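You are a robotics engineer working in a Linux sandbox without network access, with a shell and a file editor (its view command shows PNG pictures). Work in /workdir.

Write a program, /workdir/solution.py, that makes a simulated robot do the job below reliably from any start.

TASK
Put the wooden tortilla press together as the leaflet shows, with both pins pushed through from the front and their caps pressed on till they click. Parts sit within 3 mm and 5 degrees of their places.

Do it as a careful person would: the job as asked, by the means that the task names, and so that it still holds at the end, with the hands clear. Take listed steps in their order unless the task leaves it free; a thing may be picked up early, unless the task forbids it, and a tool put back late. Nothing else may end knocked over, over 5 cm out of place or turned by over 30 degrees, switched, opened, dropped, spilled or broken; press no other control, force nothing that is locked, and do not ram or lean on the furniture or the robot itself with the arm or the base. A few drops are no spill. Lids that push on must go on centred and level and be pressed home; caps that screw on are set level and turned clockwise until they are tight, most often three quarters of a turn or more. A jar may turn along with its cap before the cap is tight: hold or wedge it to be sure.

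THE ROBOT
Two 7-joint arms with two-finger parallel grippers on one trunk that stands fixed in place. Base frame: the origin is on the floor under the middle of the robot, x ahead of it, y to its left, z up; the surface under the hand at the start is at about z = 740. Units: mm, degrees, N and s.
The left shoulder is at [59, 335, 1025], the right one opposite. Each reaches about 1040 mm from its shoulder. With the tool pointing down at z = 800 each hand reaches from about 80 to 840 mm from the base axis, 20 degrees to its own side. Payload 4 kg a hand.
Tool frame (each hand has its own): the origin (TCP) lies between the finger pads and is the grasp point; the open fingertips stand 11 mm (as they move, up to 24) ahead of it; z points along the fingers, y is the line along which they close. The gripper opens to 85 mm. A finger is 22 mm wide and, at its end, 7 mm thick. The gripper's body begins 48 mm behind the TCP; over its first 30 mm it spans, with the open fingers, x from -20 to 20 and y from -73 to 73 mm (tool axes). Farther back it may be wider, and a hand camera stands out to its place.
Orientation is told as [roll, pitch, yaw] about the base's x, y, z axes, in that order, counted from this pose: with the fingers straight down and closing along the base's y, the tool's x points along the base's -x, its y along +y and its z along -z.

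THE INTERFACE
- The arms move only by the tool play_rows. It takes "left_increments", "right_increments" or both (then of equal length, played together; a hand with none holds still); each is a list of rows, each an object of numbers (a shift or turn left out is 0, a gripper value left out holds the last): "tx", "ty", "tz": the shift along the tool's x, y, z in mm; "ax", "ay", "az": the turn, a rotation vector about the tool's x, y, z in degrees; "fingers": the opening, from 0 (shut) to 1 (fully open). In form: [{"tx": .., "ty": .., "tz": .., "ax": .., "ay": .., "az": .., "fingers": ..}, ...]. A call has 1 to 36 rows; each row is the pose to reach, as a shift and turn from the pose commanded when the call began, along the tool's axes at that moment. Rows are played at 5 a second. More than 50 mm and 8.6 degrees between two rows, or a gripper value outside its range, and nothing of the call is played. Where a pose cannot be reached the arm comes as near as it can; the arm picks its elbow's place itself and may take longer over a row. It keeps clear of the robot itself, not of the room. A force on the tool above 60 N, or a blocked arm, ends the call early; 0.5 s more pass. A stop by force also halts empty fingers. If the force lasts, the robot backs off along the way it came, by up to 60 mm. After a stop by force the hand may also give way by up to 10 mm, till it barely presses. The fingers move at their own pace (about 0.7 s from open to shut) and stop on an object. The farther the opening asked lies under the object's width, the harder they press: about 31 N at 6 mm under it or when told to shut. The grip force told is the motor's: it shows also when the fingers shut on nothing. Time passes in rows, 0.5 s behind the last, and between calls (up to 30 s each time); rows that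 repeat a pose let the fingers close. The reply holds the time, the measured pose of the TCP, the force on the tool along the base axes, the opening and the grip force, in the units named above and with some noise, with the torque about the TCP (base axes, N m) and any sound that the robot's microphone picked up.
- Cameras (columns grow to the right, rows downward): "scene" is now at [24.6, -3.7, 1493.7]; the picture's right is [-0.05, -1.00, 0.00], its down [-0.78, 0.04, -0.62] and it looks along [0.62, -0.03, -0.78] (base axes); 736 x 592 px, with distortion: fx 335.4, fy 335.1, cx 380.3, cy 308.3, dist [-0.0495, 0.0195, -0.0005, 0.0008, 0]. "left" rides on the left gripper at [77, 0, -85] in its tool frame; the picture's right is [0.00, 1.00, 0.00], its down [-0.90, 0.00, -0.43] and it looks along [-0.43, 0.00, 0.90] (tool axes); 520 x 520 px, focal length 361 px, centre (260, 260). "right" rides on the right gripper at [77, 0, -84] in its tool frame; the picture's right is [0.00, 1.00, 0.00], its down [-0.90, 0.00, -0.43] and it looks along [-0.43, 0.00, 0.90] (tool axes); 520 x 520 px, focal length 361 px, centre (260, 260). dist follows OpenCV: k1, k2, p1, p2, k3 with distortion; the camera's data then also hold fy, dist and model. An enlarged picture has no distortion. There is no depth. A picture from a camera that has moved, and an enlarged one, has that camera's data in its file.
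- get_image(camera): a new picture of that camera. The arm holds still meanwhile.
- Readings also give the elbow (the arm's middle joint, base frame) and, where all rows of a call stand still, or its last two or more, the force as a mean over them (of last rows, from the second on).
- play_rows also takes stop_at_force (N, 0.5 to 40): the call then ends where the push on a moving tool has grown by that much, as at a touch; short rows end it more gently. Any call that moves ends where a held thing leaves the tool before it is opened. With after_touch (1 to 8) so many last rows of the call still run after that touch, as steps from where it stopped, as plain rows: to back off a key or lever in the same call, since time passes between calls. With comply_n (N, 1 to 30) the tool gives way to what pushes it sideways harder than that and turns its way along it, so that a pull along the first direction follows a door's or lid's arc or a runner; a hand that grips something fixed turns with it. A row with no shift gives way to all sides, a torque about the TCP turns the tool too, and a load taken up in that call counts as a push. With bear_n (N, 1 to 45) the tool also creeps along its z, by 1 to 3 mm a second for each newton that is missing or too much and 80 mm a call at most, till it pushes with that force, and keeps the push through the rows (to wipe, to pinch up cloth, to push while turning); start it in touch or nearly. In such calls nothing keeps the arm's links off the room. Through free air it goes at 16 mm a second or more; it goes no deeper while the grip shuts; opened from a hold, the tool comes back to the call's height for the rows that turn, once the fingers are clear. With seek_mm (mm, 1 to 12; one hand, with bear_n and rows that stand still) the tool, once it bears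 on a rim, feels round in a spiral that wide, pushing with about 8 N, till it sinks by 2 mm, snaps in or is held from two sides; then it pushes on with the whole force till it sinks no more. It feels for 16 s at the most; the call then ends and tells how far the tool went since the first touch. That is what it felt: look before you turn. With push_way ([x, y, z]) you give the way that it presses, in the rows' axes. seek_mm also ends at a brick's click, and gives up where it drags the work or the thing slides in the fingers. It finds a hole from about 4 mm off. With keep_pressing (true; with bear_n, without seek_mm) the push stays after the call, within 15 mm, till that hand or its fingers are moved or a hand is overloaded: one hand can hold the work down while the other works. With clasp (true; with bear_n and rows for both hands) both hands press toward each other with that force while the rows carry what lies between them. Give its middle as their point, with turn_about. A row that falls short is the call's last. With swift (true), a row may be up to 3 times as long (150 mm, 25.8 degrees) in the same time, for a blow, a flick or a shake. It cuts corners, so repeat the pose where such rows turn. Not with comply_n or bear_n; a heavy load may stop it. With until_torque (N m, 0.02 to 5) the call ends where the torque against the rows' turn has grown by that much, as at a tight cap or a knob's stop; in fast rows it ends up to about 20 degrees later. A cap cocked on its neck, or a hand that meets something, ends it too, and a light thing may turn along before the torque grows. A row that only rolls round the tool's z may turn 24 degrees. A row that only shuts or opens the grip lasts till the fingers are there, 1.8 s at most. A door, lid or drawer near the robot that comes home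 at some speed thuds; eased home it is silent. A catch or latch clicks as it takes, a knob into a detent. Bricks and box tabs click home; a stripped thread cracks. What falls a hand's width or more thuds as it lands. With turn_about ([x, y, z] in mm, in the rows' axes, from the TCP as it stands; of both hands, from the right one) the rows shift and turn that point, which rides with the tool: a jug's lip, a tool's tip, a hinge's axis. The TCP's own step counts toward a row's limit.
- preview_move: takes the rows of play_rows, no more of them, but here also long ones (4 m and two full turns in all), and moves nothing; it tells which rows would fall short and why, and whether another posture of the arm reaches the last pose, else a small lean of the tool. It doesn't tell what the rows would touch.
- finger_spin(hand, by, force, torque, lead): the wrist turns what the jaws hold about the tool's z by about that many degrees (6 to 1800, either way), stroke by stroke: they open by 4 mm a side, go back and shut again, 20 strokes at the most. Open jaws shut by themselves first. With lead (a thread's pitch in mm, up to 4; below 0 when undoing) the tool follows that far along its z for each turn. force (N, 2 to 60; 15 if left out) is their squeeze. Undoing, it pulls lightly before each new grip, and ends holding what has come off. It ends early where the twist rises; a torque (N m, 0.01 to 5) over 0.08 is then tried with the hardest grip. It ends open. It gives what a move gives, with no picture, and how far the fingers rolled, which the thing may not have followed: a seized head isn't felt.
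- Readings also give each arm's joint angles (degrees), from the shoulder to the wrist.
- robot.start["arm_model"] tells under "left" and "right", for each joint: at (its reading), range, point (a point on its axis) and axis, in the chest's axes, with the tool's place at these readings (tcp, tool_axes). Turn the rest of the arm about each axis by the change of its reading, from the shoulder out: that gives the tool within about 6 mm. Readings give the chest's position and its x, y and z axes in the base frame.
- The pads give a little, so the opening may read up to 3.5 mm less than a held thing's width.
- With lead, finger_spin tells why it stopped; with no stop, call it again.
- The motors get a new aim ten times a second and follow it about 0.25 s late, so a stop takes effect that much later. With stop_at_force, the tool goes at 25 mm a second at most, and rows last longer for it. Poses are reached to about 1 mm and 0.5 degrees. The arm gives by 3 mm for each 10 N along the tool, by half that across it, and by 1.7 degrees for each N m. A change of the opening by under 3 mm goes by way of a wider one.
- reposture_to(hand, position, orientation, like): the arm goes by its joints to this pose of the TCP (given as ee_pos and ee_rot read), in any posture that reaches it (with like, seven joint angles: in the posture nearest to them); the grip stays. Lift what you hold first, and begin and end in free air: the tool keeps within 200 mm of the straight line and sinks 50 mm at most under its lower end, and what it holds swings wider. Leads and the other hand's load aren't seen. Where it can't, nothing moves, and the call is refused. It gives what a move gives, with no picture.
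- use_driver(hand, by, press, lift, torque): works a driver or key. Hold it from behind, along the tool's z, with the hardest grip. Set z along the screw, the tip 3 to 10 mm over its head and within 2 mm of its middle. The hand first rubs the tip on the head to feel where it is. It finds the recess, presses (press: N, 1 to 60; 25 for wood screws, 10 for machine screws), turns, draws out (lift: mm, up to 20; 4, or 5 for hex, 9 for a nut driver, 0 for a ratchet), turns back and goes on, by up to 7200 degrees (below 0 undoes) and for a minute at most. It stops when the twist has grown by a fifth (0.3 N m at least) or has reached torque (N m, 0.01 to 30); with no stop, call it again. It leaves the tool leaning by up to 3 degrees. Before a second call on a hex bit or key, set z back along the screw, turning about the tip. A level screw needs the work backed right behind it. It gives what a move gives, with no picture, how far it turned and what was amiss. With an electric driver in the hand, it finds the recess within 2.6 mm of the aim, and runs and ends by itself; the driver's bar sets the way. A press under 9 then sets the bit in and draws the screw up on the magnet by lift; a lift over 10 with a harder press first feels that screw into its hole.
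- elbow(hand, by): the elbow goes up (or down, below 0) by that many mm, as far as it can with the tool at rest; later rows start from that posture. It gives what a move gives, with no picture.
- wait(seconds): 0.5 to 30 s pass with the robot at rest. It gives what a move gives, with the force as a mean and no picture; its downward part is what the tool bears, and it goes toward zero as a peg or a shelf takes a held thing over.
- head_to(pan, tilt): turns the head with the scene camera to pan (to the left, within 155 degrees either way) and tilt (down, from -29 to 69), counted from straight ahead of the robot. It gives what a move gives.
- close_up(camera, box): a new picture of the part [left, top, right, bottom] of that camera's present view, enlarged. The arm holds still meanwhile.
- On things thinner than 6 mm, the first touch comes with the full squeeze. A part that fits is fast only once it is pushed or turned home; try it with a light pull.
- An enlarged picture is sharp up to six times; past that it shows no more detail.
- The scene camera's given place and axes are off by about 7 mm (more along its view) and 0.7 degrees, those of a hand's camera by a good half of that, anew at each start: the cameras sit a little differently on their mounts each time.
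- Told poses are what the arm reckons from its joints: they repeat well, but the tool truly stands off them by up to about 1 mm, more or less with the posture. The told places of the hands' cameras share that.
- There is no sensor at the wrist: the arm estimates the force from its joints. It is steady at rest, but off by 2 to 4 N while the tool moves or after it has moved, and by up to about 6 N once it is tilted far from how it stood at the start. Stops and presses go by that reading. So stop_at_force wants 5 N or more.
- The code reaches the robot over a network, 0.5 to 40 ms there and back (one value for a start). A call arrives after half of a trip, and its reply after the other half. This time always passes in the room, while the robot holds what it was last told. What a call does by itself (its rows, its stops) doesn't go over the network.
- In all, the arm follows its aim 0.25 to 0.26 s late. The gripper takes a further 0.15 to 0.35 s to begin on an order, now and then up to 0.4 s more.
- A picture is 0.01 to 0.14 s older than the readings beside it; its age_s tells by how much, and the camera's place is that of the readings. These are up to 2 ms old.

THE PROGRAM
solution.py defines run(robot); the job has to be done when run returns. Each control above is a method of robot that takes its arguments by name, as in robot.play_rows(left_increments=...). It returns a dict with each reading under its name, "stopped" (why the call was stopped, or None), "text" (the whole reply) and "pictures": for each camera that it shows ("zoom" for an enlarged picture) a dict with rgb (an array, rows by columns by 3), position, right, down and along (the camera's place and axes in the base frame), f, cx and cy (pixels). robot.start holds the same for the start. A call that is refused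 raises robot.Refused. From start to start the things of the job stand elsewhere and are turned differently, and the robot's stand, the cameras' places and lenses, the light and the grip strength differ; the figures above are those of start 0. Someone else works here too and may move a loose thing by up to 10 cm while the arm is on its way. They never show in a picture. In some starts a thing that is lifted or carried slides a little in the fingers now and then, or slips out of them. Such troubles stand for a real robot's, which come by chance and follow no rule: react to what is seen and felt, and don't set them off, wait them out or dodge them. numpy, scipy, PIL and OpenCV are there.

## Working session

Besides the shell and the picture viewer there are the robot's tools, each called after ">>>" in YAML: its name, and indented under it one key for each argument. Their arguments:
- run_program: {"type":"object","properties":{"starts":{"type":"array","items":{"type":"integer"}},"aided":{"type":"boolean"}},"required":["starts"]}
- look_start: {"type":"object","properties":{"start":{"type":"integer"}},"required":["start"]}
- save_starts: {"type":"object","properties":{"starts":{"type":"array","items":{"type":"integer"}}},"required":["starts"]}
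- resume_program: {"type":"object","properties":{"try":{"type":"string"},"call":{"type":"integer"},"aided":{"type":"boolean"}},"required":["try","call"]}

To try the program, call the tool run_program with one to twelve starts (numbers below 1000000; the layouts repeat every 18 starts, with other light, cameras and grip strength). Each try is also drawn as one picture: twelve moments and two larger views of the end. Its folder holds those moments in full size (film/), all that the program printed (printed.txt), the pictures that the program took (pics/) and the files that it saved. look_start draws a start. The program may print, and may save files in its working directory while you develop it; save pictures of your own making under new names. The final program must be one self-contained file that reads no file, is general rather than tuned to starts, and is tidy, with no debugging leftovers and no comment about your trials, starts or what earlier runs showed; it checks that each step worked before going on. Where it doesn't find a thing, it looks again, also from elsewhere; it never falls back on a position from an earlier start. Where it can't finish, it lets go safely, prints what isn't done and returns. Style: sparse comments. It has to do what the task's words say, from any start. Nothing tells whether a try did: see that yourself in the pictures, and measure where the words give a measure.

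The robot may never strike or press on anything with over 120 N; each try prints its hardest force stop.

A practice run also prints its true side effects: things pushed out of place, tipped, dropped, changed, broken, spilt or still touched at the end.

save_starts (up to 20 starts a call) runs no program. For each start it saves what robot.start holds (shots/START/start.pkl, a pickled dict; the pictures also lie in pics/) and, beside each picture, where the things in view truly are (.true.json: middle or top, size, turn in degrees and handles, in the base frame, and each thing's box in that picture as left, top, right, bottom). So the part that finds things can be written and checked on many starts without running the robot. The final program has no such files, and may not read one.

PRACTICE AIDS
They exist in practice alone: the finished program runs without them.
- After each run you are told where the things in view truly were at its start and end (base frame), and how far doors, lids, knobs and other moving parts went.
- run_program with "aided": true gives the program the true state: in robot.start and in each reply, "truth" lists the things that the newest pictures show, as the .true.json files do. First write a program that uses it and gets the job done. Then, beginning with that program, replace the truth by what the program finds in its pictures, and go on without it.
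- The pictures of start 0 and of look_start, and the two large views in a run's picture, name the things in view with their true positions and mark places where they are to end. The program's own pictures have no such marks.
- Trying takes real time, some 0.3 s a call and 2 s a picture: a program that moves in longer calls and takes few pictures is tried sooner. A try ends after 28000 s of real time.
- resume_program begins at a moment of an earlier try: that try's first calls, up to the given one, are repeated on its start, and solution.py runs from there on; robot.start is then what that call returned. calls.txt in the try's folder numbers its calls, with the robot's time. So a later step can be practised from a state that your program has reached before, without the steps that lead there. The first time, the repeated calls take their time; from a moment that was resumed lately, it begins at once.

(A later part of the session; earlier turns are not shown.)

```bash
cd /workdir/dev; cat g_plan.py
```

```text
# ---------------------------------------------------------------- planning

CRUISE = TABLE + 140
REGRIP = 3.0
# Searches for a load's way: the tries, and by how much it may come nearer to the table's edge and go higher.
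CARRYING = (400, 0, 15), (400, 0, 50), (700, 0, 130), (1000, 60, 200), (1500, np.inf, np.inf)
SLANTS = [0 * X, *(slant * turn(Z, bearing)[:3, 0] for slant in (22, 42) for bearing in range(0, 360, 60))]
PARK = np.array([-72, 4.5, 3.6, 95.5, 0, 80, 135.0])

# A leg is a chain of tool poses from a stance out into free air, with the arm's postures along it.
Leg = namedtuple("Leg", "poses postures")
Stance = namedtuple("Stance", "cost tool empty laden backing", defaults=(None, None))
Plan = namedtuple("Plan", "cost thing hand grip source target onward")


def tilt(tool):
    return np.degrees(np.arccos(np.clip(-tool[2, 2], -1, 1)))


def lowest(tool, width, load=None):
    balls = hand_balls(width, load)
    return (carry(tool, balls[:, :3])[:, 2] - balls[:, 3]).min()


def slope_to(point, tool):
    """A way up that leans towards a point."""
    inward = (point - tool[:3, 3]) * (1, 1, 0)
    return Z + 0.35 * inward / max(np.linalg.norm(inward), 100)


def aloft(hand, tool, width, load=None):
    """The tool raised over all the parts and drawn in."""
    return shift(*(max(0.0, CRUISE - lowest(tool, width, load)) * slope_to(hand.arm.shoulder, tool))) @ tool


def hoisted(hand, tool, width, load, bodies):
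    """The tool raised no more than it takes to bring hand and load well clear: what falls from low stays near."""
    balls, way = hand_balls(width, load), slope_to(hand.hub, tool)
    centres, floor = carry(tool, balls[:, :3]), lowest(tool, width, load)
    height = max(0.0, TABLE + 42 - floor)
    while floor + height < CRUISE and ball_gaps((centres + height * way, balls[:, 3]), bodies).min() < 32:
        height += 10
    return shift(*(height * way)) @ tool


def crowding(shapes, tools, bodies):
    """A cost for how near (shape, pose in the tool, margin) triples come to the table and to the bodies."""
    gaps = np.full(len(bodies) + 1, 12.0)
    for T, (shape, local, margin) in itertools.product(tools, shapes):
        pose = T @ local
        gaps[-1] = min(gaps[-1], carry(pose, shape.corners)[:, 2].min() - TABLE - margin)
        for i, body in enumerate(bodies):
            extra = margin + 12 * (body[0] is LEAFLET.shape)
            gaps[i] = clearance(shape, pose, *body, gaps[i] + extra) - extra
        if gaps.min() < 1.2:
            return np.inf
    return 0.5 * ((1 - gaps / 12) ** 2).sum()


def hand_shapes(width):
    return [(gripper(round(width)), SAME, 0), (WRIST, SAME, 7)]


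def ball_gaps(balls, bodies=(), other=None):
    """The least gap between an arm's balls and each body, and then another arm's balls."""
    centres, radii = balls
    gaps = [(shape.gap(carry(inv(T), centres)) - radii).min() for shape, T in bodies]
    if other:
        between = cdist(centres.reshape(-1, 3), other[0].reshape(-1, 3))
        gaps.append((between - np.tile(radii, len(centres))[:, None] - np.tile(other[1], len(other[0]))).min())
    return np.array(gaps)


def ease(hand, tool):
    """The least that it can cost to hold the tool like this."""
    postures = hand.arm.postures(tool) if tilt(tool) < 78 else ()
    return hand.arm.strain(postures).min() + 0.5 * (tilt(tool) / 45) ** 2 if len(postures) else np.inf


def stances(hand, tool, ways):
    """Stances at the tool pose from which the arm can follow each of the ways, the easiest first."""
    postures = hand.arm.postures(tool)
    for q in postures[np.argsort(hand.arm.strain(postures))[:7]] if len(postures) else ():
        legs = []
        for poses in ways:
            chain = hand.arm.follow(q, [tool, *tween([tool, *poses], 45)])
            if chain is None or ball_gaps(hand.balls(chain), [(TRUNK, SAME)])[0] < 10:
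                break
            legs.append(Leg(poses, chain))
        else:
            strain = hand.arm.strain(np.vstack([leg.postures for leg in legs]))
            yield Stance((strain[0] + strain.max()) / 2 + 0.5 * (tilt(tool) / 45) ** 2, tool, *legs)


class Site:
    """A pose at which a part is taken or left, and the shifts that lead it from there into free air."""

    def __init__(self, bench, thing, pose, way=(40 * Z,), taken=False, level=False, seat=None):
        kind = thing.kind
        self.bench, self.kind, self.way, self.seat = bench, kind, way, seat
        self.spare = 16 if taken else 8
        self.bodies = bench.bodies(thing)
        self.loose = [(other.kind.shape, other.pose) for other in bench.known(thing, bench.base, bench.rest)
                      if other.parent is None]
        pose = unrolled(pose) if kind.round else pose
        self.poses = [pose] if (level if kind.round else taken) else [pose @ S for S in kind.alike]
        self.leans = (0, 7, -7, 14, -14) if taken and not level and kind in (LID, LEVER) else (0,)
        self.options, self.stance, self.backings = map(functools.cache, (self.options, self.stance, self.backings))

    def options(self, hand, grip):
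        """(Least cost, part pose, lean) for a grip, the cheapest first."""
        out = [(ease(hand, pose @ grip.pose @ turn(X, lean)) + abs(lean) / 5, pose, lean)
               for pose in self.poses for lean in self.leans]
        return sorted((option for option in out if option[0] < np.inf), key=lambda option: option[0])

    def least(self, hand, grip):
        return min((option[0] for option in self.options(hand, grip.lead)), default=np.inf)

    def stance(self, hand, grip):
        best = None
        for least, pose, lean in self.options(hand, grip.lead):
            if best and least > best.cost - 0.1:
                break
            stance = self.try_out(hand, grip, pose, pose @ grip.pose @ turn(X, lean))
            if stance and (not best or stance.cost + abs(lean) / 5 < best.cost):
                best = stance._replace(cost=stance.cost + abs(lean) / 5)
        return best

    def try_out(self, hand, grip, pose, tool):
        opening, load = grip.width + self.spare, (self.kind.shape, inv(grip.pose))
        empty, laden = [tool @ shift(0, 0, -70)], [shift(*offset) @ tool for offset in self.way]
        empty.append(aloft(hand, empty[-1], opening))
        laden.append(hoisted(hand, laden[-1], grip.width, load, self.bodies))
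        cost = crowding(hand_shapes(grip.width), [tool, *tween([tool, *laden], 25)], self.bodies)
        if cost < np.inf:
            cost = max(cost, crowding(hand_shapes(opening), [tool, *tween([tool, *empty], 18)], self.bodies))
        if cost == np.inf or min(clearance(shape, tool, self.kind.shape, pose) - margin
                                 for shape, _, margin in hand_shapes(grip.width + 12)) < 1:
            return None
        if self.seat:
            cost += crowding([(*load, 0)], tween([tool, *laden], 25), self.loose)
            cost += self.blindness(hand, grip, shift(*self.way[self.seat.hover]) @ tool)
        for stance in stances(hand, tool, (empty, laden)) if cost < np.inf else ():
            if self.seat and self.kind is CAP:
                backing = self.backing(hand, grip, stance)
                if backing is None:
                    continue
                stance = stance._replace(backing=backing, cost=stance.cost + backing.cost)
            return stance._replace(cost=stance.cost + cost)
        return None

    def blindness(self, hand, grip, tool):
        """A cost if the hand's camera can't see the part's leading end from here."""
        eye, pose = tool @ hand.camera.seat, tool @ inv(grip.pose)
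        spots = carry(pose, self.kind.key)
        shown = hand.camera.first.inside(hand.camera.first.project(spots, eye), 25)
        shown &= ~hidden(spots, eye[:3, 3], [(gripper(grip.width), tool), (self.kind.shape, pose), *self.bodies], -0.5)
        return 2.0 * (1 - min(1.0, 2 * shown.mean()))

    def backing(self, hand, grip, stance):
        """The other hand's best stance behind the pin's head that keeps clear of this one."""
        other = self.bench.other(hand)
        balls = hand.balls(np.vstack([stance.empty.postures, stance.laden.postures]), grip.width + self.spare)
        for backing in self.backings(other):
            gap = ball_gaps(other.balls(backing.empty.postures, 0), other=balls)[0]
            if gap > 15:
                return backing._replace(cost=backing.cost + max(0.0, 1 - gap / 50))
        return None

    def backings(self, hand):
        """Stances in which the shut fingertips touch the head of the pin that is to be capped."""
        head = self.poses[0] @ shift(-CAP_DEPTH - 22, 0, 2)
        tip, out = box((-11, 11), (-7, 7), (fingertip(0),)), []
        for bearing, slope, roll in itertools.product(range(-60, 61, 30), range(15, 76, 15), range(0, 360, 90)):
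            way = turn(Z, bearing) @ turn(Y, -slope) @ turn(Z, roll) @ DOWN
            corners = carry(way, tip)
            tool = head @ shift(*-corners[corners[:, 0] > corners[:, 0].max() - 1].mean(0)) @ way
            back = shift(*(-22 * head[:3, 0])) @ tool
            poses = [back, back @ shift(0, 0, -50), aloft(hand, back @ shift(0, 0, -50), 0)]
            if ease(hand, tool) < np.inf:
                cost = crowding(hand_shapes(0), [shift(*(-3 * head[:3, 0])) @ tool, *tween([tool, *poses], 22)],
                                [body for body in self.bodies if body[0] is not PIN.shape]) + (bearing / 60) ** 2
                found = itertools.islice(stances(hand, tool, [poses]), 3) if cost < np.inf else ()
                out += [stance._replace(cost=stance.cost + cost) for stance in found]
        return sorted(out, key=lambda stance: stance.cost)


def seat_site(bench, thing, seat):
    base = bench.base.pose
    return Site(bench, thing, base @ seat.pose, np.array(seat.way) @ base[:3, :3].T, seat=seat)


def best_plan(thing, holds, source, goals, setbacks):
    """The cheapest move with one of the (hand, grip) pairs to one of the (site, plan from there on) goals."""
    options, best = [], None
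    for hand, grip in holds:
        for site, onward in goals if source.least(hand, grip) < np.inf else ():
            extra = grip.cost + 1.5 * setbacks[hand, grip.lead] + (onward.cost + REGRIP if onward else 0)
            options.append((source.least(hand, grip) + site.least(hand, grip) + extra, extra, hand, grip, site, onward))
    for least, extra, hand, grip, site, onward in sorted(options, key=lambda option: option[0]):
        limit = best.cost if best else np.inf
        if least >= limit - 0.3:
            break
        start = source.stance(hand, grip)
        end = start and start.cost + site.least(hand, grip) + extra < limit and site.stance(hand, grip)
        if end and start.cost + end.cost + extra < limit:
            best = Plan(start.cost + end.cost + extra, thing, hand, grip, start, end, onward)
    return best


def last_move(plan):
    return last_move(plan.onward) if plan.onward else plan


def spare_poses(bench, thing, lying=SAME):
    """Poses on free parts of the table to put a thing down at, the handiest first."""
    kind, bodies, given = thing.kind, bench.bodies(thing), []
    grid = box(np.arange(300, 800, 25), np.arange(-525, 526, 25), (TABLE,))
    half = kind in (BLOCK, POST) and lying[2, 2] > 0.7
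    flat = levelled(kind, lying)
    flat = shift(*-carry(flat, kind.shape.middle) * (1, 1, 0)) @ flat
    for spot, yaw in itertools.product(grid[np.argsort(np.linalg.norm(grid - (440, 0, 0), axis=1))],
                                       range(0, 180 if half else 360, 45)):
        if all(yaw != turned or np.linalg.norm(spot - place) > 110 for place, turned in given):
            pose, margin = shift(*spot[:2]) @ turn(Z, yaw) @ flat, 60 if kind.round else 22
            if (bench.table.gap(carry(pose, kind.shape.corners)).max() < -margin
                    and bench.table.gap(spot) < -90
                    and all(clearance(kind.shape, pose, *body, margin + 1) > margin for body in bodies)):
                given.append((spot, yaw))
                yield pose


def plan_transfer(bench, thing, source, target, setbacks):
    """The first move on a thing's way to the target: straight there, or to where it can be gripped better.

    A fallen thing may have to be turned as it lies before it can be set upright.
    """
    holds, goals = list(itertools.product(bench.hands, thing.kind.grips)), [(target, None)]
    best = best_plan(thing, holds, source, goals, setbacks)
    fallen = not thing.kind.round and abs(thing.pose[2, 2]) < 0.7
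    for layer, lying in enumerate([SAME, thing.pose][:1 + fallen]):
        if best and best.cost < 9 + 6 * layer or not any(source.stance(*hold) for hold in holds):
            break
        onwards = ((pose, best_plan(thing, holds, Site(bench, thing, pose, taken=True, level=True), goals, setbacks))
                   for pose in itertools.islice(spare_poses(bench, thing, lying), 60))
        stations = ((Site(bench, thing, pose, level=True), onward) for pose, onward in onwards if onward)
        goals = goals + list(itertools.islice(stations, 20))
        best = best_plan(thing, holds, source, goals, setbacks)
    return best


def plan_drag(bench, thing):
    """The hand and stance with which the shut fingertips can draw a hemmed-in thing towards free table, if any."""
    shape, bodies, options = thing.kind.shape, bench.bodies(thing), []

    def room(offset):
        T = shift(*offset) @ thing.pose
        return (sum(min(gap, 3 * gap) for gap in (clearance(shape, T, *body, 50) for body in bodies))
                + min(100, -bench.table.gap(carry(T, shape.corners)).max())
                - 0.3 * min(np.linalg.norm((hand.hub - T[:3, 3])[:2]) for hand in bench.hands))

    offset = max((45 * turn(Z, angle)[:3, 0] for angle in range(0, 360, 20)), key=lambda way: room(way / 3) + room(way))
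    top = shift(*thing.middle[:2], thing.corners[:, 2].max())
    for hand, slant, roll in itertools.product(bench.hands, (0, 25), range(0, 360, 30)):
        way = turn(unit(np.cross(top[:3, 3] - hand.arm.shoulder, Z)), slant) @ turn(Z, roll) @ DOWN
        tool = top @ way @ shift(0, 0, -fingertip(0))
        end = shift(*offset) @ tool
        ways = [shift(0, 0, 12) @ tool, aloft(hand, shift(0, 0, 40) @ tool, 0)], [end, aloft(hand, shift(0, 0, 40) @ end, 0)]
        cost = crowding(hand_shapes(0), tween([ways[0][1], tool, *ways[1]], 15), bodies)
        if cost < np.inf and (stance := next(stances(hand, tool, ways), None)):
            options.append((cost + stance.cost + slant / 25, hand, stance))
    return min(options, key=lambda option: option[0])[1:] if options else None


def handier_shift(bench):
    """A shift over free table that brings the base well nearer to where both hands work with ease, if there is one."""
    base, middle = bench.base.pose, np.array([520, 0])
    loose = [(thing.kind.shape, thing.pose) for thing in bench.known(bench.base) if thing.parent is None]
    room = [clearance(BASE.shape, base, *body, 25) - 1 for body in loose]

    def gain(offset):
        return np.linalg.norm(base[:2, 3] - middle) - np.linalg.norm(base[:2, 3] + offset[:2] - middle)

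    offsets = box(range(-105, 106, 15), range(-105, 106, 15), (0,))
    for offset in sorted(offsets, key=lambda offset: 0.3 * np.linalg.norm(offset) - gain(offset)):
        if gain(offset) > 25 and all(clearance(BASE.shape, T, *body, 25) > gap
                                     for T in tween([base, shift(*offset) @ base], 15) for body, gap in zip(loose, room)):
            return offset
    return None


def vantages(bench, hand, point, distance, slants=SLANTS):
    """(Cost, posture, tool) triples with which the hand's camera looks at the point from over all the parts."""
    out = []
    for slant, roll in itertools.product(slants, range(0, 360, 40)):
        tool = shift(*point) @ turn(slant) @ turn(Z, roll) @ DOWN @ shift(0, 0, -distance) @ inv(hand.camera.seat)
        tool = aloft(hand, tool, hand.width)
        postures = hand.arm.postures(tool)
        if len(postures) and tilt(tool) < 55:
            strain = hand.arm.strain(postures)
            q = postures[strain.argmin()]
            if ball_gaps(hand.balls(q[None]), bench.tall()).min() > 35:
                out.append((strain.min() + 0.5 * (tilt(tool) / 45) ** 2, q, tool))
    return out


def side_vantage(bench, hand, stance, pin):
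    """The other hand's best (posture, tool) for watching from the side as this one pushes a pin to its pose."""
    other, point, options = bench.other(hand), carry(pin, (-30, 0, 0)), []
    balls = hand.balls(np.vstack([stance.empty.postures, stance.laden.postures]), hand.width + 8)
    working = [(shape, stance.laden.poses[0]) for shape in (gripper(hand.grip.width), WRIST)]
    shaft = carry(pin, box(range(-90, 0, 15), (0,), (0,)))
    slants = [slant * carry(turn(Z, bearing), pin[:3, 0]) for slant in (-64, -52, -38, 38, 52, 64) for bearing in range(-50, 51, 25)]
    for cost, posture, tool in itertools.chain(*(vantages(bench, other, point, far, slants) for far in (320, 450))):
        eye = (tool @ other.camera.seat)[:3, 3]
        aside = abs(unit(eye - point) @ np.cross(pin[:3, 0], Z))
        seen = 1 - hidden(shaft, eye, working + bench.bodies(hand.load), 0).mean()
        if aside * seen > 0.25 and ball_gaps(other.balls(posture[None]), other=balls)[0] > 45:
            options.append((cost - 5 * aside * seen + np.linalg.norm(eye - point) / 200, posture, tool))
    return min(options, key=lambda option: option[0])[1:] if options else None


def connect(start, goal, free, tries):
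    """Postures that join two others by free straight steps: a tree grows from each end till they meet."""
    chance, trees = np.random.default_rng(0), [[[start]], [[goal]]]
    for spread in np.geomspace(3, tries / 30, tries):
        aim = start + (goal - start) * chance.uniform() + chance.normal(0, spread, 7) * (1, 0.7, 1, 0.7, 1, 0.7, 1)
        if free(aim, aim):
            paths = [min(tree, key=lambda path: np.linalg.norm(path[-1] - aim)) for tree in trees]
            reached = [free(path[-1], aim) for path in paths]
            if all(reached):
                return paths[0] + [aim] + paths[1][::-1]
            for tree, path in itertools.compress(zip(trees, paths), reached):
                tree.append(path + [aim])
    return None


def route(bench, hand, goal):
    """Postures that lead to the goal, clear of the things, the trunk and the other arm.

    An empty hand stays over all the parts; a load is carried low and well inside the table's edges if that can be done.
    """
    start, other = hand.joints, bench.other(hand)
    theirs, bodies = other.balls(other.joints[None], load=other.burden()), bench.bodies(hand.load)

    def gaps(postures):
        centres, radii = balls = hand.balls(postures, load=hand.burden())
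        out, floor = list(ball_gaps(balls, bench.tall(), theirs) - 35), (centres[..., 2] - radii).min()
        if not hand.load:
            return np.array([*out, floor - CRUISE + 12])
        middle = (hand.arm.forward(postures)[0] @ hand.load.local @ np.r_[hand.load.kind.shape.middle, 1])[:, :3]
        near = centres[..., 2] - radii < CRUISE + 20
        around = ball_gaps((centres[near], np.broadcast_to(radii, near.shape)[near]), bodies) if near.any() else 99
        return np.array([*out, floor - TABLE - 30, *np.broadcast_to(around, len(bodies)) - 25,
                         -140 - bench.table.gap(middle).max(), -middle[:, 2].max()])

    def free(a, b):
        return hand.arm.room(b).min() > 2 and (gaps(np.linspace(a, b, int(np.abs(b - a).max() / 2.5) + 1)) >= wanted).all()

    def swings(a, b):
        path = hand.arm.forward(np.linspace(a, b, 15))[0][:, :3, 3]
        off = np.linalg.norm(path - np.linspace(path[0], path[-1], 15), axis=1).max()
        if off < (30 if hand.load else 170) and path[:, 2].min() > min(path[0, 2], path[-1, 2]) - 35:
            return [b]
        return swings(a, (a + b) / 2) + swings((a + b) / 2, b)

    if gaps(goal[None])[len(bench.tall())] < -35:
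        raise Trouble(f"the {other.name} arm is in the way")
    ends = np.minimum(0, gaps(np.array([start, goal])) - 5)
    for tries, *slack in CARRYING if hand.load else [(1500, 0, 0)]:
        wanted = ends - np.r_[np.zeros(len(ends) - 2), slack]
        if stops := [start, goal] if free(start, goal) else connect(start, goal, free, tries):
            out, at = [], 0
            while at < len(stops) - 1:
                ahead = next(i for i in range(len(stops) - 1, at, -1) if i == at + 1 or free(stops[at], stops[i]))
                out, at = out + swings(stops[at], stops[ahead]), ahead
            return out
    raise Trouble(f"the {hand.name} arm has no free way")
```

```bash
cd /workdir/dev; cat e_hand.py d_kin.py; cat x_extra.py sl.sh build.py pv.py
```

```text
# ---------------------------------------------------------------- moving and looking

SCATTER = np.array([0.7, 0.7, 0.7, 0.15, 0.15, 0.15])


class Trouble(Exception):
    """A step did not work out; it can be tried again."""


class Refusal(Trouble):
    """The robot would not make a move."""


class Link:
    """The robot's controls and its latest readings."""

    def __init__(self, robot):
        self.robot, self.readings, self.clicks = robot, robot.start, 0

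    def call(self, control, **arguments):
        try:
            reply = getattr(self.robot, control)(**arguments)
        except self.robot.Refused as refusal:
            raise Refusal(f"{control} was refused: {refusal}") from None
        if "left_ee_pos" in reply:
            self.readings = reply
        self.clicks += bool(re.search(r"heard:.*(snap|click)", reply["text"]))
        return reply


class Camera:
    """One of the cameras, with what has been measured of its mount and its colours."""

    def __init__(self, link, name, hand=None):
        self.link, self.name, self.hand = link, name, hand
        self.mount = np.eye(4)
        self.first = View(link.robot.start["pictures"][name], self)
        self.white = table_colour(self.first)
        self.seat = self.first.told if hand is None else inv(hand.pose) @ self.first.told

    @property
    def pose(self):
        return (SAME if self.hand is None else self.hand.pose) @ self.seat @ self.mount

    def shoot(self, points=None):
        """A picture, enlarged to show just these points if that gains much."""
        size = self.first.size
        if points is not None:
            pixels = np.clip(self.first.project(points, self.pose), 0, size)
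            share = max(((np.ptp(pixels, axis=0) + 16) / size).max(), 0.17)
            if share < 0.7:
                corner = np.clip((pixels.min(0) + pixels.max(0) - share * size) / 2, 0, size - share * size)
                frame = [int(value) for value in (*corner, *(corner + share * size))]
                return View(self.link.call("close_up", camera=self.name, box=frame)["pictures"]["zoom"], self)
        return View(self.link.call("get_image", camera=self.name)["pictures"][self.name], self)


class Hand:
    """One arm with its gripper and camera."""

    def __init__(self, link, name, side):
        self.link, self.name = link, name
        chest = shift(*link.readings["chest position"])
        self.arm = Arm(link.readings["arm_model"][name], chest, side)
        self.camera = Camera(link, name, self)
        self.load, self.grip, self.hold = None, None, None
        self.escape, self.aim, self.hub = [], self.pose, None

    @property
    def pose(self):
        T = shift(*self.link.readings[self.name + "_ee_pos"])
        T[:3, :3] = Rotation.from_euler("xyz", self.link.readings[self.name + "_ee_rot"], degrees=True).as_matrix()
        return T @ DOWN

    @property
    def joints(self):
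        return np.array(self.link.readings[self.name + "_joint angles"], float)

    @property
    def width(self):
        return float(np.clip(self.link.readings[self.name + "_width"], 0, 85))

    @property
    def force(self):
        return np.array(self.link.readings[self.name + "_ft_force"], float)

    def bodies(self):
        """The gripper, then the rest of the arm."""
        points = self.arm.forward(self.joints[None])[1][0]
        out = [(gripper(round(self.width)), self.pose), (WRIST, self.pose)]
        for shape, start, end in ((UPPER_ARM, points[1], points[3]), (FOREARM, points[3], points[5])):
            way = unit(end - start)
            out.append((shape, shift(*start) @ turn(unit(np.cross(Z, way)), np.degrees(np.arccos(way[2])))))
        return out

    def balls(self, postures, width=None, load=None):
        """Centres (per posture) and radii of balls that fill the arm and a (shape, pose) load."""
        T, points, _ = self.arm.forward(postures)
        local = hand_balls(self.width if width is None else width, load)
        t = np.linspace(0.2, 1, 5)[:, None]
        links = [points[:, [i]] * (1 - t) + points[:, [j]] * t for i, j in ((5, 3), (3, 1))]
        centres = np.concatenate([local[:, :3] @ T[:, :3, :3].transpose(0, 2, 1) + T[:, None, :3, 3], *links], 1)
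        return centres, np.r_[local[:, 3], np.full(10, 58)]

    def burden(self):
        return self.load and (self.load.kind.shape, self.load.local)

    def command(self, control, **arguments):
        """Runs a control and notices if the load is lost meanwhile."""
        reply = self.link.call(control, **arguments)
        if self.load and ("left the tool" in (reply["stopped"] or "") or self.width < self.grip.width - 5):
            thing, self.load = self.load, None
            thing.lose()
            raise Trouble(f"the {thing.kind.name} slipped out of the fingers")
        return reply

    def move(self, *goals, pace=30.0, touch=None):
        """Goes straight through the tool poses, `pace` mm a row; tells whether it was stopped by a touch."""
        poses = tween([self.pose, *goals], pace)
        poses.append(poses[-1])
        for i in range(0, len(poses), 36):
            # Rows count from the last aim; only a miss beyond the arm's usual scatter is made up for.
            start = self.pose @ nudge(np.clip(step_between(self.pose, self.aim), -SCATTER, SCATTER))
            rows = [dict(zip(("tx", "ty", "tz", "ax", "ay", "az"), map(float, step_between(start, T))))
                    for T in poses[i:i + 36]]
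            reply = self.command("play_rows", **{self.name + "_increments": rows},
                                 **({"stop_at_force": touch} if touch else {}))
            self.aim = self.pose if reply["stopped"] else poses[i:i + 36][-1]
            if reply["stopped"] and touch:
                return True
            if reply["stopped"] or "out of reach" in reply["text"]:
                raise Trouble(f"the {self.name} hand did not get there: {reply['stopped'] or 'out of reach'}")
        return False

    def feel_down(self):
        """Presses the load straight down and spirals till it sinks into a hole."""
        reply = self.command("play_rows", **{self.name + "_increments": [{"tz": 0.0}] * 3}, bear_n=14, seek_mm=4,
                             push_way=(-self.pose[2, :3]).tolist())
        LOG.note('   feel', reply['text'][:400].replace(chr(10), ' | '))  #DEV
        self.aim = self.pose

    def swing(self, posture, tool=None):
        """Goes to a posture by its joints; a swing that is refused is halved, and a short one is done in rows."""
        goal = self.arm.tool_at(posture) if tool is None else tool
        angles = Rotation.from_matrix((goal @ DOWN)[:3, :3]).as_euler("xyz", degrees=True)
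        try:
            reply = self.command("reposture_to", hand=self.name, position=goal[:3, 3].tolist(),
                                 orientation=angles.tolist(), like=posture.tolist())
        except Refusal:
            LOG.note('   refused swing', self.name, self.joints, posture)  #DEV
            path = np.linspace(self.joints, posture, 9)
            if np.abs(posture - self.joints).max() > 50:
                self.swing(path[4])
                self.swing(posture, goal)
            else:
                self.move(*self.arm.forward(path[1:-1])[0], goal)
            return
        self.aim = goal
        if reply["stopped"]:
            raise Trouble(f"the {self.name} arm was stopped: {reply['stopped']}")

    def open_to(self, width):
        if self.load or abs(self.width - width) > 3:
            self.link.call("play_rows", **{self.name + "_increments": [{"fingers": min(width / 85, 1.0)}] * 2})
        self.load = None

    def shut_on(self, thing, grip):
        self.link.call("play_rows", **{self.name + "_increments": [{"fingers": 0.0}] * 3})
        if abs(self.width - grip.width) > 3.5:
            self.open_to(max(self.width, grip.width) + 14)
            raise Trouble(f"the fingers missed the {thing.kind.name}")
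        self.grip = grip

    def seize(self, thing, grip):
        """Grips a thing; `hold` is how it lies in the fingers as long as it has not slid."""
        self.shut_on(thing, grip)
        thing.parent, thing.local = self, inv(grip.pose)
        self.load, self.hold = thing, thing.local

# ---------------------------------------------------------------- arm postures

def spin(axes, angles):
    """Rotation matrices for arrays of unit axes and angles in radians."""
    return Rotation.from_rotvec(axes * angles[:, None]).as_matrix()


class Arm:
    """Kinematics of one arm: a shoulder, an elbow and a wrist of three joints."""

    def __init__(self, model, chest, side):
        self.side = side
        self.at = np.array(model["at"], float)
        self.range = np.array(model["range"], float)
        self.points = carry(chest, model["point"])
        self.axes = unit(np.array(model["axis"], float) @ chest[:3, :3].T)
        tool = shift(*model["tcp"])
        tool[:3, :3] = Rotation.from_matrix(np.array(model["tool_axes"], float).T).as_matrix()
        self.tool = chest @ tool
        (straight,), (points,), (axes,) = self.forward(np.zeros((1, 7)))
        self.signs = np.sign([axes[i, 1 if i % 2 else 2] for i in range(7)])
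        self.straight = straight[:3, :3]
        self.shoulder = points[1]
        self.upper, self.fore = points[3, 2] - points[1, 2], points[5, 2] - points[3, 2]
        self.hand = straight[2, 3] - points[5, 2]

    def forward(self, q):
        """Tool poses, joint points and joint axes for rows of joint angles."""
        R, p = np.tile(np.eye(3), (len(q), 1, 1)), np.zeros((len(q), 3))
        points, axes = np.zeros((2, len(q), 7, 3))
        for i in range(7):
            points[:, i], axes[:, i] = R @ self.points[i] + p, R @ self.axes[i]
            R = R @ spin(self.axes[i], np.radians(q[:, i] - self.at[i]))
            p = points[:, i] - R @ self.points[i]
        T = np.tile(np.eye(4), (len(q), 1, 1))
        T[:, :3, :3], T[:, :3, 3] = R @ self.tool[:3, :3], R @ self.tool[:3, 3] + p
        return T, points, axes

    def tool_at(self, q):
        return self.forward(q[None])[0][0]

    def settle(self, q, goal, rounds=3):
        """The nearest postures that reach the goal, and how far each misses it."""
        for left in range(rounds, -1, -1):
            T, points, axes = self.forward(q)
            twist = Rotation.from_matrix(goal[:3, :3] @ T[:, :3, :3].transpose(0, 2, 1)).as_rotvec()
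            miss = np.c_[goal[:3, 3] - T[:, :3, 3], 300 * twist]
            if not left:
                return q, np.linalg.norm(miss, axis=1)
            J = np.concatenate([np.cross(axes, T[:, None, :3, 3] - points), 300 * axes], 2)
            gain = np.linalg.solve(J.transpose(0, 2, 1) @ J + 100 * np.eye(6), miss[..., None])
            q = q + np.degrees(J @ gain)[..., 0]

    def follow(self, q, poses):
        """Postures along a chain of poses, or None where a joint comes to its end."""
        chain = []
        for T in poses:
            (q,), (miss,) = self.settle(q[None], T, 2)
            if miss > 4 or self.room(q).min() < 2:
                return None
            chain.append(q)
        return np.array(chain)

    def room(self, q):
        return np.minimum(q - self.range[:, 0], self.range[:, 1] - q)

    def postures(self, goal):
        """Postures that about reach the goal, with the elbow at various places."""
        wrist = goal[:3, 3] - self.hand * goal[:3, 2]
        span = np.linalg.norm(wrist - self.shoulder)
        if not abs(self.upper - self.fore) + 20 < span < self.upper + self.fore - 2:
            return np.zeros((0, 7))
        way = (wrist - self.shoulder) / span
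        out = (span ** 2 + self.upper ** 2 - self.fore ** 2) / (2 * span)
        up = unit(Z - way * way[2])
        swing = np.radians(np.arange(-96, 97, 12.0))[:, None]
        elbow = out * way + np.sqrt(self.upper ** 2 - out ** 2) * (np.cos(swing) * up + np.sin(swing) * np.cross(way, up))
        a, R = np.zeros((len(swing), 7)), np.eye(3)[None]
        for i, link in ((0, elbow), (2, span * way - elbow), (4, goal[None, :3, 2])):
            v = (R.transpose(0, 2, 1) @ unit(link)[..., None])[..., 0]
            a[:, i], a[:, i + 1] = np.arctan2(v[:, 1], v[:, 0]), np.arccos(np.clip(v[:, 2], -1, 1))
            R = R @ spin(Z, a[:, i]) @ spin(Y, a[:, i + 1])
        rest = R.transpose(0, 2, 1) @ goal[:3, :3] @ self.straight.T
        a[:, 6] = np.arctan2(rest[:, 1, 0], rest[:, 0, 0])
        for i in (0, 2, 4):
            flipped = a.copy()
            flipped[:, [i, i + 2]] += np.pi
            flipped[:, i + 1] *= -1
            a = np.vstack([a, flipped])
        q = (np.degrees(a) * self.signs + 180) % 360 - 180
        return q[(self.room(q).min(1) > 3) & (q[:, 5] > 8)]

    def strain(self, q):
        """How awkward postures are: joints near their ends, singular, or an elbow low or inward."""
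        elbow = self.forward(q)[1][:, 3]
        cost = (np.clip(1 - self.room(q) / (30, 25, 30, 14, 30, 16, 30), 0, 1) ** 2).sum(1) * 3
        cost += 2 * np.clip(1 - np.abs(q[:, 5]) / 30, 0, 1) ** 2 + 2 * np.clip(1 - q[:, 3] / 30, 0, 1) ** 2
        cost += (np.maximum(0, 1330 - elbow[:, 2]) / 250) ** 2
        cost += (np.maximum(0, 300 - self.side * elbow[:, 1]) / 150) ** 2
        cost += (np.maximum(0, self.side * elbow[:, 1] - 560) / 200) ** 2
        return cost + 0.6 * (q[:, 1] < 0) + 0.3 * (np.abs(q[:, [2, 4]]) / 120).sum(1)


# practice only: drops and misalignments to exercise the recovery
_rng = [None]; _drops = Counter()
def _chance(hand):
    if _rng[0] is None: _rng[0] = np.random.default_rng(int(abs(hand.link.robot.start['pictures']['scene']['position'][0]) * 1000 + hand.link.robot.start['pictures']['scene']['rgb'].sum()))
    return _rng[0]
P_DROP = {'hinge block': .3, 'lever post': .3, 'lid': .3, 'lever': .4, 'pin': .25, 'cap': .2}
_travel = Job.travel
def _drop(hand):
    rng = _chance(hand); v = rng.normal(0, 5, 2); kind = hand.load.kind; _drops[hand.load] += 1
    LOG.note('INJECT drop', kind.name, hand.load.middle)
    d = np.r_[v, 0] @ hand.pose[:3, :3]
    rows = [dict(tx=float(d[0] * i), ty=float(d[1] * i), tz=float(d[2] * i), fingers=(hand.grip.width + 6) / 85) for i in range(1, 6)]
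    hand.link.call('play_rows', **{hand.name + '_increments': rows})
    hand.aim = hand.pose
    hand.command('play_rows', **{hand.name + '_increments': [{'fingers': 0.0}] * 3})
def _trav(self, hand, posture, tool=None):
    rng = _chance(hand)
    if hand.load and not _drops[hand.load] and sum(_drops.values()) < 4 and not getattr(hand.load, 'spared', False):
        hand.load.spared = True
        if rng.random() < P_DROP[hand.load.kind.name]:
            f = rng.choice([0, 0, rng.random(), rng.random()])
            if f:
                stop = route(self.bench, hand, posture)[0]; q = hand.joints + f * (stop - hand.joints)
                if np.abs(q - hand.joints).max() > 3: hand.swing(q)
            _drop(hand)
    _travel(self, hand, posture, tool)
Job.travel = _trav
_go = Fitting.go
def _go2(self, *offsets, **k):
    rng = _chance(self.hand)
    if self.seat.kind in (BLOCK, POST) and len(offsets) == 2 and offsets[0] == (0, 0, 25) and not hasattr(self, 'off') and rng.random() < .4:
        a = rng.uniform(0, 6.3); self.off = rng.uniform(1.5, 3.2) * np.array([np.cos(a), np.sin(a), 0]); LOG.note('INJECT offset', self.off)
        offsets = [np.add(o, self.off) for o in offsets]
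    return _go(self, *offsets, **k)
Fitting.go = _go2
_down = Job.reach_down
def _down2(self, hand, stance):
    rng = _chance(hand)
    if self.begun and self.begun.kind is PIN and self.begun.parent is None and not self.bench.seat_under(PIN, self.begun.pose) and rng.random() < .6:
        a = rng.choice([-1, 1]) * rng.uniform(2, 5); d = rng.uniform(-2, 1); LOG.note('INJECT pin misgrip', a, d)
        stance = stance._replace(tool=stance.tool @ about((0, 0, 18), turn(Y, a)) @ shift(0, 0, d))
    _down(self, hand, stance)
Job.reach_down = _down2
_push = Fitting.push_to
def _push2(self, stage):
    if stage == -22 and not hasattr(self.job, 'jammed') and _chance(self.hand).random() < .3:
        self.job.jammed = True; LOG.note('INJECT jam'); self.go((0, -38, 0)); raise Trouble('pretended jam')
    _push(self, stage)
Fitting.push_to = _push2
_str = Job.straighten
def _str2(self, name):
    rng = _chance(self.hands[0]); thing = self.filled[name]
    if rng.random() < .4 and (plan := self.plan_shove(thing, (0, 0, 0))):
        a = rng.choice([-1, 1]) * rng.uniform(1.2, 2.5); LOG.note('INJECT skew', name, a)
        self.shove(plan, lambda: about(thing.pose[:3, 3], turn(Z, a)) @ thing.pose)
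    _str(self, name)
Job.straighten = _str2
#!/bin/bash
# compact view of a log
sed -E 's/np.float32//g; s/  +/ /g; s/ sd \[[^]]*\]//; s/base at \[[^]]*\] yaw [-0-9.]+ /base /; s/ tyaw 68.0 tilt 0//; s/ at \[[ 0-9.-]*\] yaw/ yaw/; s/\(left hand\)|\(right hand\)//; s/the force on the tool changed.*/force/; s/-0\. /0 /g; s/ 0\. / 0 /g' "$@"
import sys,glob,base64,builtins,symtable
final='final' in sys.argv
parts=['a_geo','b_parts','c_vis','c_search','d_kin','e_hand','f_bench','g_plan','h_job']+([] if final else ['x_log'])
s=''.join(open(f'/workdir/dev/{p}.py').read() for p in parts)
if final: s=''.join(l for l in s.splitlines(True) if not l.rstrip().endswith('#DEV'))
if 'resume' in sys.argv:
    f,=glob.glob(f'/workdir/runs/{sys.argv[2]}*/state/{sys.argv[3]}.z'); s+=f"RESUME = {base64.b64encode(open(f,'rb').read())!r}\n"
if 'extra' in sys.argv: s+=open('/workdir/dev/x_extra.py').read()
top=symtable.symtable(s,'solution.py','exec'); names={x.get_name() for x in top.get_symbols() if x.is_assigned() or x.is_imported()}|set(dir(builtins))
def walk(t):
    for x in t.get_symbols():
        if x.is_global() and x.is_referenced() and x.get_name() not in names: print('UNDEFINED',x.get_name(),'in',t.get_name())
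    for c in t.get_children(): walk(c)
walk(top)
open('/workdir/solution.py','w').write(s); print(len(s.splitlines()),'lines')
import sys,glob,os,cv2,numpy as np
# usage: run:view[:u,v,r[,gain]][f]  (view number as in the log; suffix f = the fit overlay)
z=[]
for a in sys.argv[1:]:
    run,n,*c=a.split(':'); d=glob.glob(f'/workdir/runs/{run.replace("s","_start")}')[0]
    if n.endswith('f') or n.endswith('r'):
        fs=sorted(glob.glob(f'{d}/fits/{int(n[:-1]):03d}*')); f=fs[-1] if n[-1]=='r' else fs[0]
    else: f=d+'/pics/'+[f for f in sorted(os.listdir(d+'/pics')) if f.endswith('png') and f[:3]!='000'][int(n)-1]
    im=cv2.imread(f)
    if c:
        u,v,r,*g=map(float,c[0].split(',')); u,v,r=int(u),int(v),int(r); im=cv2.resize(im[max(0,v-r):v+r,max(0,u-r):u+r],(480,480),interpolation=cv2.INTER_CUBIC)
        if g: im=np.clip(255*(im/255)**(1/g[0]),0,255).astype(np.uint8)
    else: im=cv2.resize(im,None,fx=480/im.shape[0],fy=480/im.shape[0],interpolation=cv2.INTER_AREA)
    z.append(im)
rows=[np.hstack(z[i:i+3]) for i in range(0,len(z),3)]; W=max(r.shape[1] for r in rows)
cv2.imwrite('/tmp/a.png',np.vstack([np.pad(r,((0,0),(0,W-r.shape[1]),(0,0))) for r in rows]))
```

```bash
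cd /workdir; ls runs | tail -30; ls runs/*018s320* ; cat runs/*018s320*/printed.txt
```

```text
016_start114
016_start115
016_start116
016_start117
016_start118
016_start119
017_start216
017_start217
017_start218
017_start220
017_start222
017_start223
017_start224
017_start225
017_start227
017_start229
017_start231
017_start233
018_start307
018_start309
018_start311
018_start313
018_start315
018_start316
018_start317
018_start318
018_start319
018_start320
018_start321
018_start322ls: cannot access 'runs/*018s320*': No such file or directory
cat: 'runs/*018s320*/printed.txt': No such file or directory
```

```bash
cd /workdir; cat runs/018_start320/printed.txt; ls runs/018_start320; dev/sl.sh runs/018_start320/log.txt | grep -n -E "PLAN|TROUBLE|INJECT|things changed|DRAG|DRAW|SQUARE|seek|review|VERIFY" | cut -c1-200
```

```text
Setback with the back lever post: the lever post slipped out of the fingers.
Setback with the lid: the fingers missed the lid.
Setback with the hinge pin: the pin slipped out of the fingers.
A pin was not found.
Setback with the hinge pin: pretended jam.
Not done: lever pin, lever cap.
calls.txt
film
film.png
fits
log.txt
pics
printed.txt
solution.py
state
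1:[6 t7] seek base [0.7, 0.38, 0.36] 3 0.95
3:[6 t7] seek leaflet [0.39, 0.39, 0.38, 0.38, 0.37, 0.35, 0.34] 7 0.63
5:[9 t14] seek base [0.66, 0.35] 2 0.99
10:[20 t40] seek base [0.82] 1 0.98
15:[29 t60] seek base [0.78] 1 0.98
18:[33 t60] seek lid [0.6, 0.5] 2 0.88
20:[33 t60] seek pin rest [0.63] 1 0.81
22:[33 t60] seek lever [0.42, 0.25] 2 0.97
24:[33 t60] seek leaflet [0.4, 0.39, 0.39, 0.38, 0.38, 0.37, 0.37] 7 0.63
26:[33 t60] seek lever post [0.77, 0.72, 0.72, 0.65, 0.65, 0.59, 0.59] 7 0.95
28:[33 t60] seek lever post [0.65, 0.59, 0.53, 0.48, 0.47, 0.43] 6 0.97
30:[33 t60] seek hinge block [0.55, 0.54, 0.5, 0.47, 0.45, 0.43, 0.42] 7 0.99
32:[33 t60] seek hinge block [0.47, 0.45, 0.42, 0.41, 0.37, 0.33, 0.28] 7 0.96
35:[33 t60] PLAN back hinge block left 1.5 tilts 15.0 15.0 grip [ 4.71 0 17.59] [-0.97 0 0.26] 
51:[56 t130] VERIFY back hinge block [-0.42 0 0.12] 0.07 0.71 48.0
53:[56 t130] PLAN front hinge block left 1.11 tilts 15.01 14.98 grip [-4.71 0 17.59] [-0.97 0 -0.26] 
68:[77 t165] VERIFY front hinge block [-0.22 -0.19 0.33] 0.17 0.92 38.0
70:[77 t165] PLAN back lever post left 0.49 tilts 0.0 0.02 grip [0 0 4.71] [-1. 0 -0.] 
72:[87 t180] INJECT drop lever post [581.4 476.7 835.99]
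73:[89 t184] TROUBLE the lever post slipped out of the fingers
76:[96 t188] seek lever post [0.64, 0.63, 0.61, 0.6] 8 0.93
78:[96 t188] PLAN back lever post left 3.23 tilts 45.0 44.99 grip [-12.52 0 4.52] [-0.71 0 -0.71] 
79:[100 t195] seek lever post [0.54, 0.52, 0.42] 6 0.86
94:[122 t231] VERIFY back lever post [-0.13 -0.03 0.36] 0.14 0.98 51.0
96:[122 t231] PLAN front lever post left 0.41 tilts 0.02 0.07 grip [0 0 4.71] [1. 0 0.] 
110:[147 t272] VERIFY front lever post [-0.02 -0.11 -0.02] 0.35 0.93 92.0
112:[147 t272] PLAN lid right 0.68 tilts 9.97 10.09 grip [121.75 0 37.9 ] [ 0.98 0 -0.17] 
114:[158 t302] TROUBLE the fingers missed the lid
115:[165 t309] review: missing lid -0.106760606 1.0
116:[165 t309] seek lid [0.62, 0.53, 0.34] 3 0.84
119:[165 t309] PLAN lid right 2.45 tilts 30.01 30.09 grip [128.53 0 44.77] [-0.87 0 0.5 ] 
137:[192 t356] VERIFY lid [-0.2 -0.39 -0.48] 0.4 0.9 457.0
139:[192 t356] PLAN hinge pin left 2.97 tilts 14.99 14.91 grip [-23.67 0 17.45] [-0.97 0 -0.26] 
141:[199 t384] INJECT pin misgrip 2.43 -0.89
142:[203 t392] INJECT drop pin [ 477.55 -159.51 816.35]
143:[205 t395] TROUBLE the pin slipped out of the fingers
145:[213 t403] seek pin [0.36] 122 0.5
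147:[213 t403] PLAN hinge pin left 1.91 tilts 39.76 29.91 grip [-28.03 0 15.64] [0.87 0 0.5 ] 
148:[218 t420] seek pin [] 0 None
149:[218 t420] things changed
151:[221 t426] seek pin [0.45] 122 None
152:[224 t426] seek pin [0.45] 122 None
153:[228 t447] seek pin [] 0 None
154:[232 t458] seek pin [] 0 None
155:[236 t471] seek pin [0.13, 0.11] 4 None
156:[238 t478] seek pin [0.33] 122 None
157:[242 t490] seek pin [] 0 None
158:[245 t498] seek pin [] 0 None
159:[249 t508] seek pin [] 0 None
160:[251 t510] seek pin [] 0 None
161:[251 t510] PLAN hinge pin left 4.8 tilts 29.99 29.91 grip [-26.78 0 17.81] [-0.87 0 -0.5 ] 
163:[257 t526] INJECT pin misgrip 3.21 -1.88
185:[283 t572] INJECT jam
187:[287 t580] TROUBLE pretended jam
189:[296 t593] seek pin [0.46] 122 None
190:[299 t593] seek pin [0.45] 122 0.5
192:[299 t593] PLAN hinge pin left 1.78 tilts 29.87 29.89 grip [-25.53 0 15.64] [0.87 0 0.5 ] 
193:[304 t623] seek pin [0.49, 0.44, 0.11] 6 0.95
199:[306 t623] VERIFY hinge pin [ 1.06 -38.4 -0.55] 1.19 0.7 108.0
241:[345 t685] VERIFY hinge pin [ 0.31 -0.4 -0.5 ] 0.05 0.83 75.0
245:[360 t717] PLAN hinge cap right 2.31 tilts 0.1 15.0 grip [16. 0 18.06] [1. 0 0.] 
260:[393 t787] SQUARE lid 0.71 [0.6 1.19 0.24] 0.47
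261:[393 t787] SQUARE lid 0.71 [0.6 1.19 0.24] 0.47
263:[393 t787] PLAN lever left 2.78 tilts 0.0 0.18 grip [110. 0 16.49] [1. 0 0.] 
285:[420 t837] VERIFY lever [-0.25 0.2 1.21] 0.37 0.76 286.0
287:[420 t837] PLAN lever pin left 1.64 tilts 31.35 46.76 grip [-27.5 0 11. ] [0.71 0 0.71] 
288:[424 t843] seek pin [] 0 None
289:[424 t843] things changed
291:[427 t850] seek pin [0.46, 0.19] 124 0.54
293:[427 t850] PLAN lever pin left 1.65 tilts 31.35 46.76 grip [-27.5 0 11. ] [0.71 0 0.71] 
294:[431 t860] seek pin [] 0 None
295:[431 t860] things changed
297:[434 t866] seek pin [0.46, 0.17] 124 0.55
299:[434 t866] PLAN lever pin left 1.66 tilts 31.34 46.76 grip [-27.5 0 11. ] [0.71 0 0.71] 
300:[438 t875] seek pin [] 0 None
301:[438 t875] things changed
303:[441 t882] seek pin [0.46, 0.18] 124 0.54
305:[441 t882] PLAN lever pin left 1.65 tilts 31.34 46.76 grip [-27.5 0 11. ] [0.71 0 0.71] 
306:[445 t891] seek pin [] 0 None
307:[445 t891] things changed
309:[448 t898] seek pin [0.46, 0.18] 124 0.57
311:[448 t898] PLAN lever pin left 1.66 tilts 31.33 46.76 grip [-27.5 0 11. ] [0.71 0 0.71] 
312:[452 t907] seek pin [] 0 None
313:[452 t907] things changed
315:[455 t913] seek pin [0.46, 0.18] 124 0.6
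317:[455 t913] PLAN lever pin left 1.66 tilts 31.33 46.76 grip [-27.5 0 11. ] [0.71 0 0.71] 
318:[459 t922] seek pin [] 0 None
319:[459 t922] things changed
321:[462 t928] seek pin [0.46, 0.17] 124 0.59
323:[462 t928] PLAN lever pin left 1.66 tilts 31.33 46.76 grip [-27.5 0 11. ] [0.71 0 0.71] 
324:[466 t938] seek pin [] 0 None
325:[466 t938] things changed
327:[469 t945] seek pin [0.46, 0.17] 124 0.57
329:[469 t945] PLAN lever pin left 1.66 tilts 31.33 46.76 grip [-27.5 0 11. ] [0.71 0 0.71] 
330:[473 t955] seek pin [] 0 None
331:[473 t955] things changed
333:[476 t962] seek pin [0.46, 0.18] 124 0.6
335:[476 t962] PLAN lever pin left 1.66 tilts 31.33 46.76 grip [-27.5 0 11. ] [0.71 0 0.71] 
336:[480 t972] seek pin [] 0 None
337:[480 t972] things changed
339:[483 t979] seek pin [0.46, 0.18] 124 0.57
341:[483 t979] PLAN lever pin left 1.66 tilts 31.32 46.76 grip [-27.5 0 11. ] [0.71 0 0.71] 
342:[487 t989] seek pin [] 0 None
343:[487 t989] things changed
345:[490 t996] seek pin [0.46, 0.18] 124 0.6
347:[490 t996] PLAN lever pin left 1.66 tilts 31.32 46.76 grip [-27.5 0 11. ] [0.71 0 0.71] 
348:[494 t1006] seek pin [] 0 None
349:[494 t1006] things changed
351:[497 t1013] seek pin [0.46, 0.19] 124 0.6
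353:[497 t1013] PLAN lever pin left 1.66 tilts 31.32 46.76 grip [-27.5 0 11. ] [0.71 0 0.71] 
354:[501 t1024] seek pin [] 0 None
355:[501 t1024] things changed
357:[504 t1030] seek pin [0.46, 0.18] 124 0.61
359:[504 t1030] PLAN lever pin left 1.66 tilts 31.32 46.76 grip [-27.5 0 11. ] [0.71 0 0.71] 
360:[508 t1041] seek pin [] 0 None
361:[508 t1041] things changed
363:[511 t1048] seek pin [0.46, 0.18] 124 0.61
365:[511 t1048] PLAN lever pin left 1.66 tilts 31.32 46.76 grip [-27.5 0 11. ] [0.71 0 0.71] 
366:[515 t1058] seek pin [] 0 None
367:[515 t1058] things changed
369:[518 t1064] seek pin [0.46, 0.19] 124 0.58
371:[518 t1064] PLAN lever pin left 1.66 tilts 31.32 46.76 grip [-27.5 0 11. ] [0.71 0 0.71] 
372:[522 t1075] seek pin [] 0 None
373:[522 t1075] things changed
375:[525 t1081] seek pin [0.46, 0.19] 124 0.58
377:[525 t1081] PLAN lever pin left 1.66 tilts 31.32 46.76 grip [-27.5 0 11. ] [0.71 0 0.71] 
378:[529 t1092] seek pin [] 0 None
379:[529 t1092] things changed
```

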